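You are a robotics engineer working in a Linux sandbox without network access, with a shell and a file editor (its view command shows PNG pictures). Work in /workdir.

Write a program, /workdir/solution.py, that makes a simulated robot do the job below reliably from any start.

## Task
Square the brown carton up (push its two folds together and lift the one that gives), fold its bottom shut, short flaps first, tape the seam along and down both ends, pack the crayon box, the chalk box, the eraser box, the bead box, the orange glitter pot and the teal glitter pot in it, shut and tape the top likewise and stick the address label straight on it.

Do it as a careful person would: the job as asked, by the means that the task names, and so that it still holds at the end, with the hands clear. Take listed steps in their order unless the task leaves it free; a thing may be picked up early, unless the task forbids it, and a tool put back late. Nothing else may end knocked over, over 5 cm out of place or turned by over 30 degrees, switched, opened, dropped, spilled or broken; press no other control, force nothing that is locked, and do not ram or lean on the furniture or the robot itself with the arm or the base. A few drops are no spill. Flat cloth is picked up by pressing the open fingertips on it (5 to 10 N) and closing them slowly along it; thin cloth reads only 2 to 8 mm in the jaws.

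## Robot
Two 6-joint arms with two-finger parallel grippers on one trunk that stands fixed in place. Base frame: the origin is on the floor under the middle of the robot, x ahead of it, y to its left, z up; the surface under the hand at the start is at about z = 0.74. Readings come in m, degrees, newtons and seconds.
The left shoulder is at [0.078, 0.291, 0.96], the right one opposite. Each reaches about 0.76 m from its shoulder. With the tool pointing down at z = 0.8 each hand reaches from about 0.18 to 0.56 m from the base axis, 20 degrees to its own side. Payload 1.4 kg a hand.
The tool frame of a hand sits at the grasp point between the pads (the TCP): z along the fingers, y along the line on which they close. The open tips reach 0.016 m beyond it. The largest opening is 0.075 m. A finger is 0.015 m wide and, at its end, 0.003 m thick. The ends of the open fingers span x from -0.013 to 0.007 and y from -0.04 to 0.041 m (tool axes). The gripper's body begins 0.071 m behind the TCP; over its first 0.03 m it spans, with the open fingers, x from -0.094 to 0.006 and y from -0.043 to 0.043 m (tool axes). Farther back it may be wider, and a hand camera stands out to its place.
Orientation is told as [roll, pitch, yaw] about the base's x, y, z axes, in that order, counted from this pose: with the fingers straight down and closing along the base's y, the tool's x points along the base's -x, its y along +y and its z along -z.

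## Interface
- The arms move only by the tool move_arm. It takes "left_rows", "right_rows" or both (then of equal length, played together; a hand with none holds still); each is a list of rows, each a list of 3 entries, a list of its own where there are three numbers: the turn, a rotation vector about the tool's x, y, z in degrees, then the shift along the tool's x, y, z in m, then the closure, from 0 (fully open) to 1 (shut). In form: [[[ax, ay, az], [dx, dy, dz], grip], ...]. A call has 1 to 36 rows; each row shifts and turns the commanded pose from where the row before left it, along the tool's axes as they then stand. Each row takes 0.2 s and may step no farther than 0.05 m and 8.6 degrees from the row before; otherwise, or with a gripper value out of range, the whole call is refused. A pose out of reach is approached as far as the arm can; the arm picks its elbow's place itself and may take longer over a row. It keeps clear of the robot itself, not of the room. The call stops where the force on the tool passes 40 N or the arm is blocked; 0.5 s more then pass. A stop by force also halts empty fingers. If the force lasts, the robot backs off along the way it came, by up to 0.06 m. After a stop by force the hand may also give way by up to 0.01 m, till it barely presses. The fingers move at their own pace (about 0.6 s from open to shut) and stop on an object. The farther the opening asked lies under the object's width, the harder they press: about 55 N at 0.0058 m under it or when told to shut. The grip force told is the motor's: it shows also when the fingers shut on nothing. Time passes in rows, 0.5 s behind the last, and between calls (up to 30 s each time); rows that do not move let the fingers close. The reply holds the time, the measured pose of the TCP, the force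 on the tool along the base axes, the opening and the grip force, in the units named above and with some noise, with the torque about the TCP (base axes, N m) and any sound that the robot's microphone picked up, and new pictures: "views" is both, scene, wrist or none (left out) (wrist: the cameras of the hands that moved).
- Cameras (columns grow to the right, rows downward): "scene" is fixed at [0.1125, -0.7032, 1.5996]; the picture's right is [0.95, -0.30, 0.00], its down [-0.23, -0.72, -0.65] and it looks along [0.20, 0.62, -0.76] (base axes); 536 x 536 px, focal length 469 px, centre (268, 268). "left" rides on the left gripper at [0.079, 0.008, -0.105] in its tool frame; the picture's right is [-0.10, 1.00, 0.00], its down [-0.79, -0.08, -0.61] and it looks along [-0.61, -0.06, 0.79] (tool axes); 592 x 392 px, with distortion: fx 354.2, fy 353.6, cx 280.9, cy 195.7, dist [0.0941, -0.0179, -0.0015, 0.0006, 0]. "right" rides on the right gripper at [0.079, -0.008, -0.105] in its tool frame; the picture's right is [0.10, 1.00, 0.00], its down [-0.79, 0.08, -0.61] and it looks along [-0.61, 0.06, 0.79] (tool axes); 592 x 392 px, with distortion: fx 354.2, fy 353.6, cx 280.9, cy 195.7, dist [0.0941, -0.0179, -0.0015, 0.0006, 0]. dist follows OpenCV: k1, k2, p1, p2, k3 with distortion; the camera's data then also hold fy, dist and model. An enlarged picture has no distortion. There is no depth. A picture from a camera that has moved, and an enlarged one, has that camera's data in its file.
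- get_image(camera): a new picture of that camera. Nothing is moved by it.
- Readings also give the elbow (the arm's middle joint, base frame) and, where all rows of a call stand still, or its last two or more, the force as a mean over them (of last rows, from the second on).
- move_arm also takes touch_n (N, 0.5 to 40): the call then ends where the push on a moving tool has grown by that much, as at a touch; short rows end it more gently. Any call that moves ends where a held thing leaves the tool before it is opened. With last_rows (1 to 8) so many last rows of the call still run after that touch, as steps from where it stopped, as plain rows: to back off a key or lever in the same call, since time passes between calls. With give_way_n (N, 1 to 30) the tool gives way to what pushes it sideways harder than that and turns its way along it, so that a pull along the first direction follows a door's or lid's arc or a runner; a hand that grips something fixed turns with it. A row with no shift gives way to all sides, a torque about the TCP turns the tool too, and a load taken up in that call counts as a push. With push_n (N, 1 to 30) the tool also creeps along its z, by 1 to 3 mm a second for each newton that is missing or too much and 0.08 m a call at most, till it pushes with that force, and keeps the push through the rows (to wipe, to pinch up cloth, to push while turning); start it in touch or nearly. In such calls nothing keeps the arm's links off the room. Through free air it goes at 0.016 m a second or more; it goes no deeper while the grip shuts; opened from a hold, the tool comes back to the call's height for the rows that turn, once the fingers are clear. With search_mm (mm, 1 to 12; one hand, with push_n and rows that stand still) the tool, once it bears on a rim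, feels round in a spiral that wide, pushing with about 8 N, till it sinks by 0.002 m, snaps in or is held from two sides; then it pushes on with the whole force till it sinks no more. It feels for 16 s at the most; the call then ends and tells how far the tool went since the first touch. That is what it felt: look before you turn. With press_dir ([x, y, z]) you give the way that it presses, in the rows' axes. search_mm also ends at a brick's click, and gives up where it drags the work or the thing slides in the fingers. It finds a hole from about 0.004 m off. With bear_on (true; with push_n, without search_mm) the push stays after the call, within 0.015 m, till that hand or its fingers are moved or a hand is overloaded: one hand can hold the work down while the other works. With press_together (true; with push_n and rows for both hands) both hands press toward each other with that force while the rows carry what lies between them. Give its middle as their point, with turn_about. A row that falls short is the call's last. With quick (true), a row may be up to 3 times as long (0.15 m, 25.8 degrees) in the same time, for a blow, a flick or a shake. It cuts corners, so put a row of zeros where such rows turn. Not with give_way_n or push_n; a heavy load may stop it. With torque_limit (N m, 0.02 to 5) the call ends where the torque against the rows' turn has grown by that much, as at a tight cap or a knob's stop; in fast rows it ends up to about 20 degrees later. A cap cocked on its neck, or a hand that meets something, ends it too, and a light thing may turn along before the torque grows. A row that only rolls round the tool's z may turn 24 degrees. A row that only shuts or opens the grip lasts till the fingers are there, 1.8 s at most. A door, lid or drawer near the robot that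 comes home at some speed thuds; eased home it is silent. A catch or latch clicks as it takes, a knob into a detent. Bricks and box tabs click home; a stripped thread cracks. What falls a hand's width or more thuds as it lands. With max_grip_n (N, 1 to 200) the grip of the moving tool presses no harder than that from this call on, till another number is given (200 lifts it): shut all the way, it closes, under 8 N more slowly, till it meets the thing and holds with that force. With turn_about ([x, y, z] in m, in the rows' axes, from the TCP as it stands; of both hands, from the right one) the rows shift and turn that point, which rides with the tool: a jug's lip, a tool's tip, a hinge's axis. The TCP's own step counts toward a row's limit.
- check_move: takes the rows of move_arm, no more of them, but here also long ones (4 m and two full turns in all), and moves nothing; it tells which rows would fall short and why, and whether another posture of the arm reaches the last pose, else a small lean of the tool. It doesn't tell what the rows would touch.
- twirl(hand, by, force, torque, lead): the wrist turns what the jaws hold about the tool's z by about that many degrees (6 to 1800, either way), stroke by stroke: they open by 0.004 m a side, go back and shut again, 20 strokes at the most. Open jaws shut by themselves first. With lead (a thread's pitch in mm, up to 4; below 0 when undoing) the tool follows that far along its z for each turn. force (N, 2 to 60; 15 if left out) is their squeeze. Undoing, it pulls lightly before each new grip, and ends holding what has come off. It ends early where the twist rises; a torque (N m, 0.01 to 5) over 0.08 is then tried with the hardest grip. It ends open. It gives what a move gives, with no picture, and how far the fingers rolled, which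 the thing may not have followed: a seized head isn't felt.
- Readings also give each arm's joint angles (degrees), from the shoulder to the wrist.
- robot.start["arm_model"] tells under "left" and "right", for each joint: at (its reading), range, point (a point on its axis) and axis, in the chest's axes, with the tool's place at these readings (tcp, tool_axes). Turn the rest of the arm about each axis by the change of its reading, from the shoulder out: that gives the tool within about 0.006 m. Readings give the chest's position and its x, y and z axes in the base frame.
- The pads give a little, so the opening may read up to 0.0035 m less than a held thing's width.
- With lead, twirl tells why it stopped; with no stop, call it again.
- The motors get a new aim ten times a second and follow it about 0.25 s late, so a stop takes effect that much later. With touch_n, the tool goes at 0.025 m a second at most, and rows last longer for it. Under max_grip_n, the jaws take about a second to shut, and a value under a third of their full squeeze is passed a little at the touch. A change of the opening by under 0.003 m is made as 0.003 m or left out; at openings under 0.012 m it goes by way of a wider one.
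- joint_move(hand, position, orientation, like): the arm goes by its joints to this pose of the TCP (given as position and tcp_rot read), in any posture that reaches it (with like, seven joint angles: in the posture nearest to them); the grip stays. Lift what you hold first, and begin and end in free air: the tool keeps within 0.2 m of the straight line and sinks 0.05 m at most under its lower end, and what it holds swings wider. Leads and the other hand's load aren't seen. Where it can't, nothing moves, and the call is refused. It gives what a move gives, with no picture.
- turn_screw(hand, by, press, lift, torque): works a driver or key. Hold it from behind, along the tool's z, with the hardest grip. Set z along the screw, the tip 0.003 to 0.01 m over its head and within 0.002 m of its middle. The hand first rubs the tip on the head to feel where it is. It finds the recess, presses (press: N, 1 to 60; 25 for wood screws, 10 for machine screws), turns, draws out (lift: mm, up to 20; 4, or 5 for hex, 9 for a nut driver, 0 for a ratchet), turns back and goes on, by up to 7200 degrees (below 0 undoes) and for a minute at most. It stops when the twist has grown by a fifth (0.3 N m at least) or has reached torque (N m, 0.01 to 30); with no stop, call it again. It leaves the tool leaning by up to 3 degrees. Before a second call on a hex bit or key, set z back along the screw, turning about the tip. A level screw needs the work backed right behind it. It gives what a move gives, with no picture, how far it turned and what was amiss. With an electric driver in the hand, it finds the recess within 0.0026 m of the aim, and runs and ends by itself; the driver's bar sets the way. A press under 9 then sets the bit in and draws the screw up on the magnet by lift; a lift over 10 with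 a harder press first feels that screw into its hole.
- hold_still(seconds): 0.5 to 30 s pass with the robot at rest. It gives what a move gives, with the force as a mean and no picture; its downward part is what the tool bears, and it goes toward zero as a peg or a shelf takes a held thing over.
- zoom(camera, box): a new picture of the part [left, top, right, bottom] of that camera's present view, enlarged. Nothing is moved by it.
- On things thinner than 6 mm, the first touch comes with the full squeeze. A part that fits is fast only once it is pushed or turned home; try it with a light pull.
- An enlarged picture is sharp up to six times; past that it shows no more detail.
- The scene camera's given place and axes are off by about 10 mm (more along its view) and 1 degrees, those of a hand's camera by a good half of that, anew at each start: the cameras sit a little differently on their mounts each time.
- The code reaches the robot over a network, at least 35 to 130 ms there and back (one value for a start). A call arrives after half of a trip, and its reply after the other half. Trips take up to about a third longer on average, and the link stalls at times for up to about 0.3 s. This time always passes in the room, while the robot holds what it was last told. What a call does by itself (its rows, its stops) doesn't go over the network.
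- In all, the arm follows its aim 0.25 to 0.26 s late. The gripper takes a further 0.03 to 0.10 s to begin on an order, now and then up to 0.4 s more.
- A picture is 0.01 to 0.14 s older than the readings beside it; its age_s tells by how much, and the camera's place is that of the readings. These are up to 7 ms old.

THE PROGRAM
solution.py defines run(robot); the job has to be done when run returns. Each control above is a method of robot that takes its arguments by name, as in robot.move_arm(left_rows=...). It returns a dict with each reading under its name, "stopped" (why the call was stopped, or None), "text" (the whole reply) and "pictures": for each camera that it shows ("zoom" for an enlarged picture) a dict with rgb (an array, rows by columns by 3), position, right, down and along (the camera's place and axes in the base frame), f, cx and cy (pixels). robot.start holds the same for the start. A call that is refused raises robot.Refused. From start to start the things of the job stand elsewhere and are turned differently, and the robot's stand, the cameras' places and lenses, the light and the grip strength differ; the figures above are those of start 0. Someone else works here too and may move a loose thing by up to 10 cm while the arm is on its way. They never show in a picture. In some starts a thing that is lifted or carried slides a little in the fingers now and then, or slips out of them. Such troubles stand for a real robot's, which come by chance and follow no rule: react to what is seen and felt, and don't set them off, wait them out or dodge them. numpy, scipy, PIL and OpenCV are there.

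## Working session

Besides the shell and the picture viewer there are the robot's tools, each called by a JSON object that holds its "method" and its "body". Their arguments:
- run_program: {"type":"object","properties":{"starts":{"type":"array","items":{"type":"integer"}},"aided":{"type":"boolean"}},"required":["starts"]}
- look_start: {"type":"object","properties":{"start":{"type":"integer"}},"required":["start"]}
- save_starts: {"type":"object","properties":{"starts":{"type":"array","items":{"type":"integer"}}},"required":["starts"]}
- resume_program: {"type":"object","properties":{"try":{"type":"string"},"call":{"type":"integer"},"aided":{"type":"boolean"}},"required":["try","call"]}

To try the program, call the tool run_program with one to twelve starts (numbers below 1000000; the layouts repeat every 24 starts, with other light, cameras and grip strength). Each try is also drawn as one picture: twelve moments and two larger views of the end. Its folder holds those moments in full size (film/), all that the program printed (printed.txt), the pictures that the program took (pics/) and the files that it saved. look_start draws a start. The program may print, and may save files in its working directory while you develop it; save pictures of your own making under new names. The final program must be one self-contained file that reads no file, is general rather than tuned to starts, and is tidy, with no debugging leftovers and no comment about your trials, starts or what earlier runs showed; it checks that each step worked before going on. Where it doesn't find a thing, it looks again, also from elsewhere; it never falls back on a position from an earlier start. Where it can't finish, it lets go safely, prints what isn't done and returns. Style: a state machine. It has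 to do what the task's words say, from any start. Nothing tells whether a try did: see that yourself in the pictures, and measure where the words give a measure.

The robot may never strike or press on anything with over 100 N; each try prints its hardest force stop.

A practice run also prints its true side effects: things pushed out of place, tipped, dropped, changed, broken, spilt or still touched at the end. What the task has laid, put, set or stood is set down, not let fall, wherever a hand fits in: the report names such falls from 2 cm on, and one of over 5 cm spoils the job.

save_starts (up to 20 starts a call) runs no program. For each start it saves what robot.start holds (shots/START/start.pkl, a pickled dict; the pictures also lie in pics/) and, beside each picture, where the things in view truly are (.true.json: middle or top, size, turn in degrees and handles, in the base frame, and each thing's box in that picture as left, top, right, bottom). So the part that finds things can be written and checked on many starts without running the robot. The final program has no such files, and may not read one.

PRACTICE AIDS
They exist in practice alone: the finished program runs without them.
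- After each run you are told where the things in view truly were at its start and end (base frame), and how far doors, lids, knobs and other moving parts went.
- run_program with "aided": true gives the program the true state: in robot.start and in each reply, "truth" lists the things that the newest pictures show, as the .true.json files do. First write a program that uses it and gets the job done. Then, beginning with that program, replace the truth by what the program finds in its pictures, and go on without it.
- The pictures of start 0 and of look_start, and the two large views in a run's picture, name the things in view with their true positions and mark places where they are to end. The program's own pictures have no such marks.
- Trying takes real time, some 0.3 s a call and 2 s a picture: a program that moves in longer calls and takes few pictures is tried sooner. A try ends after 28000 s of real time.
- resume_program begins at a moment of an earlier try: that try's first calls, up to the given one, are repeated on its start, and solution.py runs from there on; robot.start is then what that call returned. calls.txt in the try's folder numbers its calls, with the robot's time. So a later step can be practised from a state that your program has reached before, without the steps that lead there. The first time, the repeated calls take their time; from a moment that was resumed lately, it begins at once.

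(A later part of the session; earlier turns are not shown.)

View /workdir/tmp/m.png

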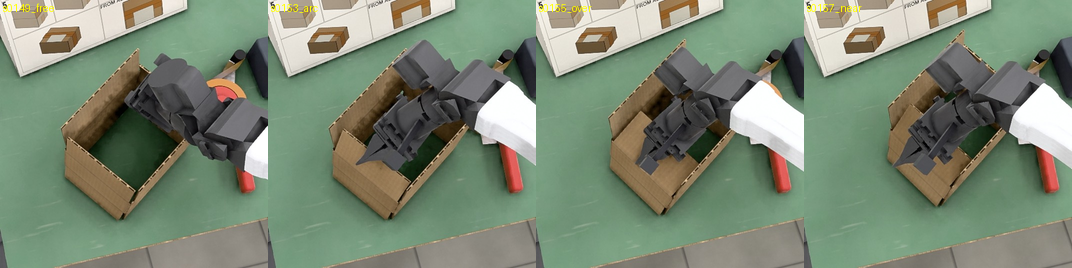

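```bash
cd /workdir; python3 - <<'E'
s=open('src/b_arm.py').read()
a=s.index('    @property\n    def felt'); b=s.index('    @property\n    def pose(self)')
s=s[:a]+'''    def force_for(self, deflection):
        """The force at the pressing point that best explains so much give in the motors."""
        per_newton = levers(self.hand, self.q, self.presses_at) / STIFFNESS[:, None]
        return np.linalg.lstsq(per_newton / FRICTION[:, None], deflection / FRICTION, rcond=None)[0]

    @property
    def felt(self):
        """The force with which the hand presses."""
        return self.force_for(self.strain - self.bias_for(self.q, np.zeros(3)))

    @property
    def wanting(self):
        """The further force that would bring the hand to its aim."""
        return self.force_for(self.aim - self.q + WIND_UP * self.strain)

'''+s[b:]
open('src/b_arm.py','w').write(s)
s=open('src/d_body.py').read()
s=s.replace('''    def wait(self, seconds):''','''    def bear(self, hand, way, most=5.0, speed=.06):
        """Go through (pose, force) steps against something that yields, pressing harder where the hand lags."""
        more = np.zeros(3)
        for pose, force in way:
            self.move(**{hand: (pose, force + more)}, speed=speed)
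            more = more + .7 * self.arms[hand].wanting
            more *= min(1, most / (norm(more) + 1e-9))
            arms("bear %s %s" % (ints(force), ints(more)), [hand])

    def wait(self, seconds):''')
open('src/d_body.py','w').write(s)
s=open('dev/fold.py').read()
s=s.replace("[(65, .058, TOE, 28), (90, .058, TOE, 20), (end, .056, TOE, 15)]","[(62, .047, TOE, 30), (85, .047, TOE, 24), (end, .047, TOE, 18)]")
a=s.index("    way = [W[1]] + [(P, edge_force"); b=s.index("def plan_first_long")
s=s[:a]+'''    body.move(right=W[1], speed=.06)
    body.bear('right', [(P, edge_force(C, side, key[0])) for P, key in zip(W[2:], keys[2:])]); dbg('over')
    body.move(right=[(W[-1].shifted(.03 * Z), FREE), W[-2].shifted(.07 * Z)], speed=.12)
'''+s[b:]
s=s.replace("min(2.2 / sin(max(angle, 0) + lean), 6)","min(3.0 / sin(max(angle, 0) + lean), 7)")
s=s.replace("body.move(right=[W[0], W[1]] + [(P, edge_force(C, FAR, key[0])) for P, key in zip(W[2:-1], keys[2:])], speed=.06)","body.move(right=[W[0], W[1]], speed=.06); body.bear('right', [(P, edge_force(C, FAR, key[0])) for P, key in zip(W[2:-1], keys[2:])])")
s=s.replace("L += [astride(C, LEFT, (-.07,) + hold[1:], Key(0, 0, .035, r, True)) for r in (.055, -.008)]","L += [astride(C, LEFT, (u,) + hold[1:], Key(0, 0, .035, r, True)) for u, r in ((-.084, .05), (-.073, .02), (-.068, -.008))]")
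s=s.replace("body.move([L[-2], (L[-1], -4 * Z)], speed=.06)","body.move([L[-3], (L[-2], -2 * Z), (L[-1], -5 * Z)], speed=.06)")
open('dev/fold.py','w').write(s)
s=open('dev/x42.py').read()
s=s.replace("C=step('free')\n","C=step('free'); state='free'\n    if state=='free':\n")
open('dev/x42.py','w').write(s)
E
cat dev/fold.py dev/x42.py > tmp/e.py; dev/b.sh tmp/e.py runs/060_start14/ck_0149_free.pkl
```

```text
resume: runs/060_start14/ck_0149_free.pkl
```

{"method": "resume_program", "body": {"try": "060_start14", "call": 149, "aided": true}}

```text
start 14: the program ran to its end; ended at 280 s after 11 calls; force stops 0; side effects: mailing left bottom is still touched; picture: runs/061_start14/film.png
truly, at the start (base frame, m): brown carton middle [0.458, 0.111, 0.742], turned -97.0 degrees; crayon box middle [0.397, 0.357, 0.75], turned -139.0 degrees; brown carton inside top [0.419, 0.116, 0.818], turned -97.0 degrees; chalk box middle [0.515, 0.395, 0.752], turned -133.0 degrees; eraser box middle [0.652, 0.281, 0.754], turned -88.0 degrees; bead box middle [0.668, 0.488, 0.755], turned 157.0 degrees; orange glitter pot middle [0.612, 0.379, 0.761], turned -89.0 degrees; teal glitter pot middle [0.458, 0.507, 0.761], turned 27.0 degrees; address label middle [0.58, -0.406, 0.815], turned -89.0 degrees; brown carton back bottom flap middle [0.357, -0.027, 0.751], turned to 0.0 degrees (shut 90.0, open 0.0); brown carton back wall middle [0.44, -0.037, 0.751], turned to 178.0 degrees (shut 90.0, open 0.0); brown carton front bottom flap middle [0.375, 0.122, 0.742], turned to 0.0 degrees (shut 90.0, open 0.0); brown carton left bottom flap middle [0.383, 0.151, 0.748], turned to 0.0 degrees (shut 90.0, open 0.0); brown carton left wall middle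 [0.462, 0.141, 0.748], turned to 2.0 degrees (shut 90.0, open 0.0); brown carton back top flap middle [0.523, -0.048, 0.751], turned to 0.0 degrees (shut 90.0, open 0.0); brown carton front top flap middle [0.542, 0.101, 0.742], turned to 0.0 degrees (shut 90.0, open 0.0)
truly, at the end (base frame, m): brown carton middle [0.417, -0.059, 0.861], turned -55.0 degrees; brown carton inside top [0.479, -0.015, 0.901], turned -55.0 degrees; chalk box middle [0.515, 0.395, 0.752], turned -133.0 degrees; eraser box middle [0.652, 0.281, 0.754], turned -88.0 degrees; bead box middle [0.668, 0.488, 0.755], turned 157.0 degrees; orange glitter pot middle [0.612, 0.379, 0.761], turned -89.0 degrees; teal glitter pot middle [0.458, 0.507, 0.761], turned 27.0 degrees; address label middle [0.58, -0.406, 0.815], turned -89.0 degrees; brown carton left bottom flap middle [0.435, 0.049, 0.878], turned to 130.5 degrees (shut 90.0, open 0.0); brown carton left wall middle [0.418, 0.073, 0.861], turned to 90.2 degrees (shut 90.0, open 0.0); brown carton back wall middle [0.542, 0.03, 0.861], turned to 89.8 degrees (shut 90.0, open 0.0); brown carton front bottom flap middle [0.417, -0.059, 0.945], turned to 0.0 degrees (shut 90.0, open 0.0); brown carton left top flap middle [0.417, 0.074, 0.782], turned to -1.3 degrees (shut 90.0, open 0.0); brown carton back bottom flap middle [0.547, 0.034, 0.945], turned to -10.3 degrees (shut 90.0, open 0.0); brown carton back top flap middle [0.542, 0.03, 0.778], turned to 0.0 degrees (shut 90.0, open 0.0); brown carton front top flap middle [0.417, -0.059, 0.778], turned to 1.0 degrees (shut 90.0, open 0.0)
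truly, parts that move: brown carton back bottom flap turns from 90 (shut) to 0 (open) degrees: 0 at the start, -10.3 to 0 on the way, -10.3 at the end; brown carton back wall turns from 90 (shut) to 0 (open) degrees: 178 at the start, 88.4 to 178 on the way, 89.8 at the end; brown carton front bottom flap turns from 90 (shut) to 0 (open) degrees: 0 at the start, 0 to 0 on the way, 0 at the end; brown carton left bottom flap turns from 90 (shut) to 0 (open) degrees: 0 at the start, 0 to 130.6 on the way, 130.5 at the end; brown carton left wall turns from 90 (shut) to 0 (open) degrees: 2 at the start, 2 to 91.6 on the way, 90.2 at the end; brown carton back top flap turns from 90 (shut) to 0 (open) degrees: 0 at the start, 0 to 0 on the way, 0 at the end; brown carton front top flap turns from 90 (shut) to 0 (open) degrees: 0 at the start, 0 to 1 on the way, 1 at the end; brown carton right bottom flap turns from 90 (shut) to 0 (open) degrees: 19 at the start, 19 to 19 on the way, 19 at the end
failed: py", line 599, in move
    raise Trouble(f"the {hand} arm cannot reach")
<run_path>.Trouble: the right arm cannot reach
```

```bash
cd /workdir; dev/l.sh 5 0.5
```

```text
/workdir/runs/061_start14
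  stance (0.005, 3, -5) (22,22,24,24,23,19,19,19)
#154 t274 bear (1,-1,-6) (0,0,-2) r (425,95,975) e(0,4,11) r(2,-1,0) f(0,-2,-6) w0
#155 t276 bear (1,-1,-4) (0,0,-4) r (435,80,970) e(0,5,13) r(3,-1,0) f(0,-2,-7) w0
#156 t276 bear (1,-1,-3) (-1,2,-5) r (453,56,940) e(9,-7,-5) r(0,0,-1) f(-1,1,-7) w0
#157 t278 bear (0,-1,-3) (0,1,-4) r (439,48,919) e(-8,1,-12) r(0,3,0) f(0,-1,-5) w0
#158 t279 bear (0,0,-3) (1,0,-5) r (436,47,907) e(-14,5,-6) r(1,3,1) f(0,0,-9) w0
#159 t280 bear (0,0,-3) (1,1,-4) r (442,39,871) e(-6,-7,-16) r(-1,3,0) f(1,2,-8) w0
#159 t280 over l (271,299,984) e(-2,-1,0) r(0,0,0) f(1,-1,-1) w50 | r (442,39,871) e(-6,-7,-16) r(-1,3,0) f(1,2,-8) w0
   #160 over  Kb:-10 Fb:0 Lb:131 tube (479,-14,861) yaw -55 th 90
Traceback (most recent call last):
  File "solution.py", line 1224, in run
    experiment(job, job.body, state)
    ~~~~~~~~~~^^^^^^^^^^^^^^^^^^^^^^
  File "solution.py", line 1383, in experiment
    crease(body,C,NEAR,dbg); C=step('near'); state='near'
    ~~~~~~^^^^^^^^^^^^^^^^^
  File "solution.py", line 1336, in crease
    body.move(right=[(W[-1].shifted(.03 * Z), FREE), W[-2].shifted(.07 * Z)], speed=.12)
    ~~~~~~~~~^^^^^^^^^^^^^^^^^^^^^^^^^^^^^^^^^^^^^^^^^^^^^^^^^^^^^^^^^^^^^^^^^^^^^^^^^^^
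  File "solution.py", line 599, in move
    raise Trouble(f"the {hand} arm cannot reach")
<run_path>.Trouble: the right arm cannot reach

end #160 t280 wall 18
```

View /workdir/tmp/m.png

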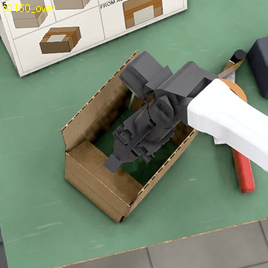

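```bash
cd /workdir && ls && wc -l src/*.py dev/fold.py dev/x42.py dev/devlib.py dev/gunlib.py dev/clamplib.py && cat dev/fold.py dev/x42.py
```

```text
__pycache__
dev
old
pics
runs
shots
solution.py
src
start0
tmp
  136 src/a_head.py
  216 src/b_arm.py
  133 src/c_cam.py
  347 src/d_body.py
  171 src/e_flat.py
   84 src/f_carton.py
   47 src/h_job.py
  113 dev/fold.py
   18 dev/x42.py
  124 dev/devlib.py
   14 dev/gunlib.py
   20 dev/clamplib.py
 1423 total
def over(C, x, y, h):
    return C.pose @ vec(x, y, HINGE_HEIGHT[NEAR] + h)
def mark(body, C):
    body.things['carton'] = C
Key = namedtuple("Key", "angle lean width radius centred", defaults=(False,))
def astride(C, side, hold, key):
    """The tool pose whose outer fingertip lies on a flap at this angle, with the hand leaning into the carton."""
    along, skew, flip = hold
    R = C.flap_frame(side, 1, key.lean).R
    point = C.flap_frame(side, 1, key.angle) @ vec(-SKIN, along, key.radius) + R[:, 0] * (SKIN if key.centred else max(key.width / 2, SKIN))
    return tip_at(point, R @ axes(vec(0, sin(skew), -cos(skew)), y=flip * X))
def holds(low, high):
    return [(float(u), k, f) for u in np.arange(low, high + .001, .01).round(3) for k in range(-64, 65, 4) for f in (1, -1)]
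def clear_of(angle, width=.045):
    return Key(angle, angle, width, .09, True)
def pinch_keys(start, *leans):
    return [clear_of(start), Key(start, start, .045, .045, True)] + [Key(a, a, 0, .045) for a in leans]
def best_hold(body, h, side, keys, cartons, holds, partner=None):
    rooms = []
    for k, key in enumerate(keys):
        C = cartons[min(k, len(cartons) - 1)]
        rooms.append(body.ease(h, stack([astride(C, side, hold, key) for hold in holds]), [C.flap(s) for s in range(4) if s != side and C.upper[s] < 80],
                               width=key.width, partner=body.other(h).q if partner is None else partner[min(k, len(partner) - 1)]))
    rooms = np.array(rooms); rooms[0] += 6
    k = ((np.maximum(18 - rooms, 0) ** 2).sum(0) + [.2 * abs(o[1]) + 200 * abs(o[0]) for o in holds]).argmin()
    log(' ', h, 'NFRL'[side], holds[k], ints(rooms[:, k]))
    return holds[k], [astride(cartons[min(n, len(cartons) - 1)], side, holds[k], key) for n, key in enumerate(keys)]
def pinch(body, h, W):
    body.approach(h, W[0], closure(.045), 0); body.move(**{h: [W[1], 1, 1, 1, 1]}, speed=.08)
TOE, BALL, ARCH, HEEL = vec((-.0105, 0, .016), (-.025, 0, -.012), (-.064, 0, -.043), (-.091, 0, -.052))
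def claw(C, side, stance, angle, radius, part, tilt):
    """The tool pose that lays a part of the claw's slanted edge on a short flap, the toe toward the near end."""
    y, skew, swing = stance
    point = C.flap_frame(side, 1, angle) @ vec(-SKIN, 0, radius) + y * C.pose.R[:, 1]
    skew = skew + 170 * max(point[2] - C.hinge(side).p[2], 0) + .25 * (40 - tilt)
    R = C.pose.R @ rot(Z, swing) @ rot(X, skew) @ pointing(180, tilt, 180)
    return Pose(point - R @ part, R)
STANCES = [(float(y), skew, swing) for y in np.arange(-.02, .021, .005).round(3) for skew in range(0, 25, 3) for swing in (-10, -5, 0, 5, 10)]
def far_keys(start, end):
    return [(start, FLAP + .02, ARCH, 40)] + [(a, FLAP, ARCH, 40) for a in np.linspace(start, 68, 4)] + [(a, .05, HEEL, 40) for a in (90, end)]
def near_keys(start, end):
    return [(start, FLAP + .02, BALL, 30)] + [(a, FLAP, BALL, 30) for a in np.linspace(start, 45, 4)] + [(62, .047, TOE, 30), (85, .047, TOE, 24), (end, .047, TOE, 18)]
def best_stance(body, C, side, keys, obstacles, partner=None, liking=lambda o: 0):
    ways = [[claw(C, side, o, *key) for key in keys] for o in STANCES]
    rooms = body.ease('right', stack([P for way in ways for P in way]), obstacles, width=0, partner=partner).reshape(len(ways), -1)
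    k = ((np.maximum(18 - rooms, 0) ** 2).sum(1) + [liking(o) + .5 * o[1] + .3 * abs(o[2]) for o in STANCES]).argmin()
    log('  stance', STANCES[k], ints(rooms[k]))
    return STANCES[k], ways[k]
def edge_force(C, side, angle):
    """Mostly downward, so that the table's friction holds the carton."""
    lean = np.clip(90 - angle, 0, 15)
    return min(3.0 / sin(max(angle, 0) + lean), 7) * (sin(lean) * C.hinge(side).R[:, 0] - cos(lean) * Z)
def cup(C, swing, tilt, width=.05, h=-.015, roll=0):
    """Open fingertips on the two walls that meet at the corner between the near and the right wall."""
    across = vec(cos(C.corner), sin(C.corner), 0)
    y = vec(-sin(swing), cos(swing), 0)
    b, a = np.linalg.solve(np.column_stack([across, -X])[:2], width * y[:2])
    middle = -LONG / 2 * X - SHORT / 2 * across + (a * X + b * across) / 2 - .006 * vec(cos(swing), sin(swing), 0)
    return tip_at(over(C, middle[0], middle[1], h), pointing(C.pose.yaw + swing, tilt, roll))
def first_short(body, C, S, dbg):
    keys = pinch_keys(C.upper[FAR], 0, 25, 50) + [Key(28, 28, .045, .045, True), clear_of(28)]; mark(body, C); F = -3.0 * Z
    hold, W = best_hold(body, 'right', FAR, keys, [C, C, S], holds(-.04, .04), partner=[body.left.angles(PARK['left'])])
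    q = body.right.angles(stack(W))
    opts = np.array([(sw, t) for sw in range(10, 46, 5) for t in range(30, 71, 5)], float)
    e1 = np.min([body.ease('left', stack([cup(S, *o) for o in opts]), [TABLE_TOP], partner=x, width=.05) for x in q[[3, 4]]], 0); k1 = (np.minimum(e1, 20) - .1 * abs(opts[:, 0] - 30)).argmax()
    e0 = body.easiest('left', [[drawn_back(cup(C, *o), d) for d in (.04, 0)] for o in opts], [TABLE_TOP], partner=q[1], width=.05); k0 = (np.minimum(e0, 15) - .1 * abs(opts - opts[k1]).sum(1)).argmax()
    log('cup', opts[k0], round(e0[k0]), opts[k1], round(e1[k1])); L0, L1 = cup(C, *opts[k0]), cup(S, *opts[k1])
    pinch(body, 'right', W); body.approach('left', L0, closure(.05), .04); body.move(left=L0, speed=.06)
    body.move([L1], [W[2]], speed=.05, spin=20)
    body.move(right=[(W[3], .5 * F), (W[4], .5 * F), (W[5], FREE)] + [closure(.045)] * 3 + [W[6]], speed=.08, spin=30)
def crease(body, C, side, dbg):
    mark(body, C); keys = (far_keys if side == FAR else near_keys)(C.upper[side], 115)
    _, W = best_stance(body, C, side, keys, [C.flap(s) for s in range(4) if s != side], body.left.q)
    body.right.presses_at = ARCH if side == FAR else BALL
    body.approach('right', W[0], 1, 0)
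    body.move(right=W[1], speed=.06)
    body.bear('right', [(P, edge_force(C, side, key[0])) for P, key in zip(W[2:], keys[2:])]); dbg('over')
    body.move(right=[(W[-1].shifted(.03 * Z), FREE), W[-2].shifted(.07 * Z)], speed=.12)
def plan_first_long(body, C):
    keys = far_keys(C.upper[FAR], 96)[:-2] + [(90, .046, HEEL, 40), (96, .045, HEEL, 40), (97, .052, HEEL, 40)]
    stance, W = best_stance(body, C, FAR, keys, [C.flap(LEFT), C.flap(RIGHT)], None, lambda o: 4000 * o[0] - 2 * o[2])
    lift = [claw(C, FAR, stance, b, r, part, 40) for b, r, part in ((80, .05, HEEL), (45, FLAP, ARCH), (25, FLAP + .035, ARCH))]
    q = body.right.angles(stack([W[0], W[-2], W[-1], lift[-1]])); a = C.upper[LEFT]
    fork = pinch_keys(a, 15, 33, 50, 68) + [Key(68, 68, .02, .045, True), clear_of(68, .02)]
    hold, L = best_hold(body, 'left', LEFT, fork, [C], holds(-.09, -.07), q[[0, 2, 2, 2, 3, 3, 3, 3]])
    L += [astride(C, LEFT, (u,) + hold[1:], Key(0, 0, .035, r, True)) for u, r in ((-.084, .05), (-.073, .02), (-.068, -.008))]; log('  fork', body.ease('left', stack(L[-1:]), width=.035, partner=q[1]))
    return keys, W, lift, L
def first_long(body, C, dbg):
    mark(body, C); keys, W, lift, L = plan_first_long(body, C); body.right.presses_at = (TOE + HEEL) / 2
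    half = C.folded([LEFT], 68); shut = C.folded([LEFT], 90); ql = body.left.angles(stack(L)); up = [C.flap(RIGHT)]
    st = [(C.on_flap(LEFT, 68, .05, .06) + .03 * Z, up + [half.flap(LEFT)], []), (C.on_flap(LEFT, 68, .05, .06), up, [half.flap(LEFT)]), (C.on_flap(LEFT, 68, .05, .06), up, [half.flap(LEFT)]), (C.on_flap(LEFT, 90, .045, .06), up, [shut.flap(LEFT)])]
    R, room = body.orient('right', st, ql[[5, 5, 7, 7]]); log('pin', round(room))
    body.approach('right', W[0].shifted(.01 * Z), 1, 0)
    body.approach('left', L[0], closure(.035), 0); body.move([L[-3], (L[-2], -2 * Z), (L[-1], -5 * Z)], speed=.06); dbg('near held')
    body.move(right=[W[0], W[1]], speed=.06); body.bear('right', [(P, edge_force(C, FAR, key[0])) for P, key in zip(W[2:-1], keys[2:])]); dbg('toe')
    body.move([(L[1], FREE)], [(W[-1], -5 * Z)], speed=.08); dbg('foot')
    body.move(left=[1, 1, 1, 1, L[2], L[3]], speed=.05, spin=25); dbg('33')
    body.move([L[3], L[4], L[5]], [(P, FREE) for P in lift], speed=.07, spin=25); dbg('68')
    mark(body, half); body.right.presses_at = TIP
    body.approach('right', R[0], 1, 0); body.move(right=(R[1], -2 * Z), speed=.06)
    body.move(left=[closure(.02)] * 2 + [L[7], drawn_back(L[7], .02)], speed=.08); dbg('pinned')
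    body.move(right=[R[2], (R[3], -5 * Z), -10 * Z], speed=.06)
def plan_second_long(body, C):
    a = C.upper[RIGHT]; rest = 30
    _, W = best_hold(body, 'left', RIGHT, pinch_keys(a, 20, 45, 65) + [Key(35, 35, .03, .045, True), clear_of(35)], [C], holds(.05, .09))
    keys = [Key(rest, 0, .07, .1)] + [Key(b, 0, .07, r) for b, r in ((rest - 8, .056), (45, .055), (70, .048), (90, .041))]
    return W, keys, best_hold(body, 'left', RIGHT, keys, [C], holds(.03, .07))[1]
def second_long(body, C, dbg):
    mark(body, C); W, keys, S = plan_second_long(body, C)
    pinch(body, 'left', W); body.move(left=W[2:6] + [closure(.045)] * 3 + [W[6]], speed=.08, spin=30); dbg('leaned')
    mark(body, C.folded([RIGHT], 32)); body.approach('left', S[1].shifted(.04 * Z), closure(.07), 0)
    body.move([S[1]] + [(P, 4 * np.clip((k.angle - 35) / 35, 0, 1) * C.flap_frame(RIGHT, 1, k.angle).R[:, 0]) for P, k in zip(S[2:], keys[2:])] + [-12 * Z], speed=.06); dbg('both')
    body.move(right=[FREE, drawn_back(body.right.aimed, .05)], speed=.1)
def experiment(job, body, state):
    C=job.C; mark(body,C)
    def step(tag):
        arms(tag); C=job.C=upright(true_carton(job.C,tag)); mark(body,C); checkpoint(tag); return C
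    def dbg(t): arms(t); true_carton(job.C,t)
    sq=lambda C,**k: C._replace(corner=90.,**k)
    if state=='put':
        S=job.C=standing(.48,-.02,-55); first_short(body,C,S,dbg); C=step('leaned'); state='leaned'
    if state=='leaned':
        body.leave('left'); body.travel('left',Pose(vec(.27,.3,1.0),DOWN)); C=step('free'); state='free'
    if state=='free':
        crease(body,C,NEAR,dbg); C=step('near'); state='near'
        if C.upper[NEAR]<40: return
    if state=='near':
        first_long(body,sq(C),dbg); C=step('long'); state='long'
        if C.upper[LEFT]<70: return
    if state=='long':
        second_long(body,sq(C),dbg); C=step('shut'); state='shut'
```

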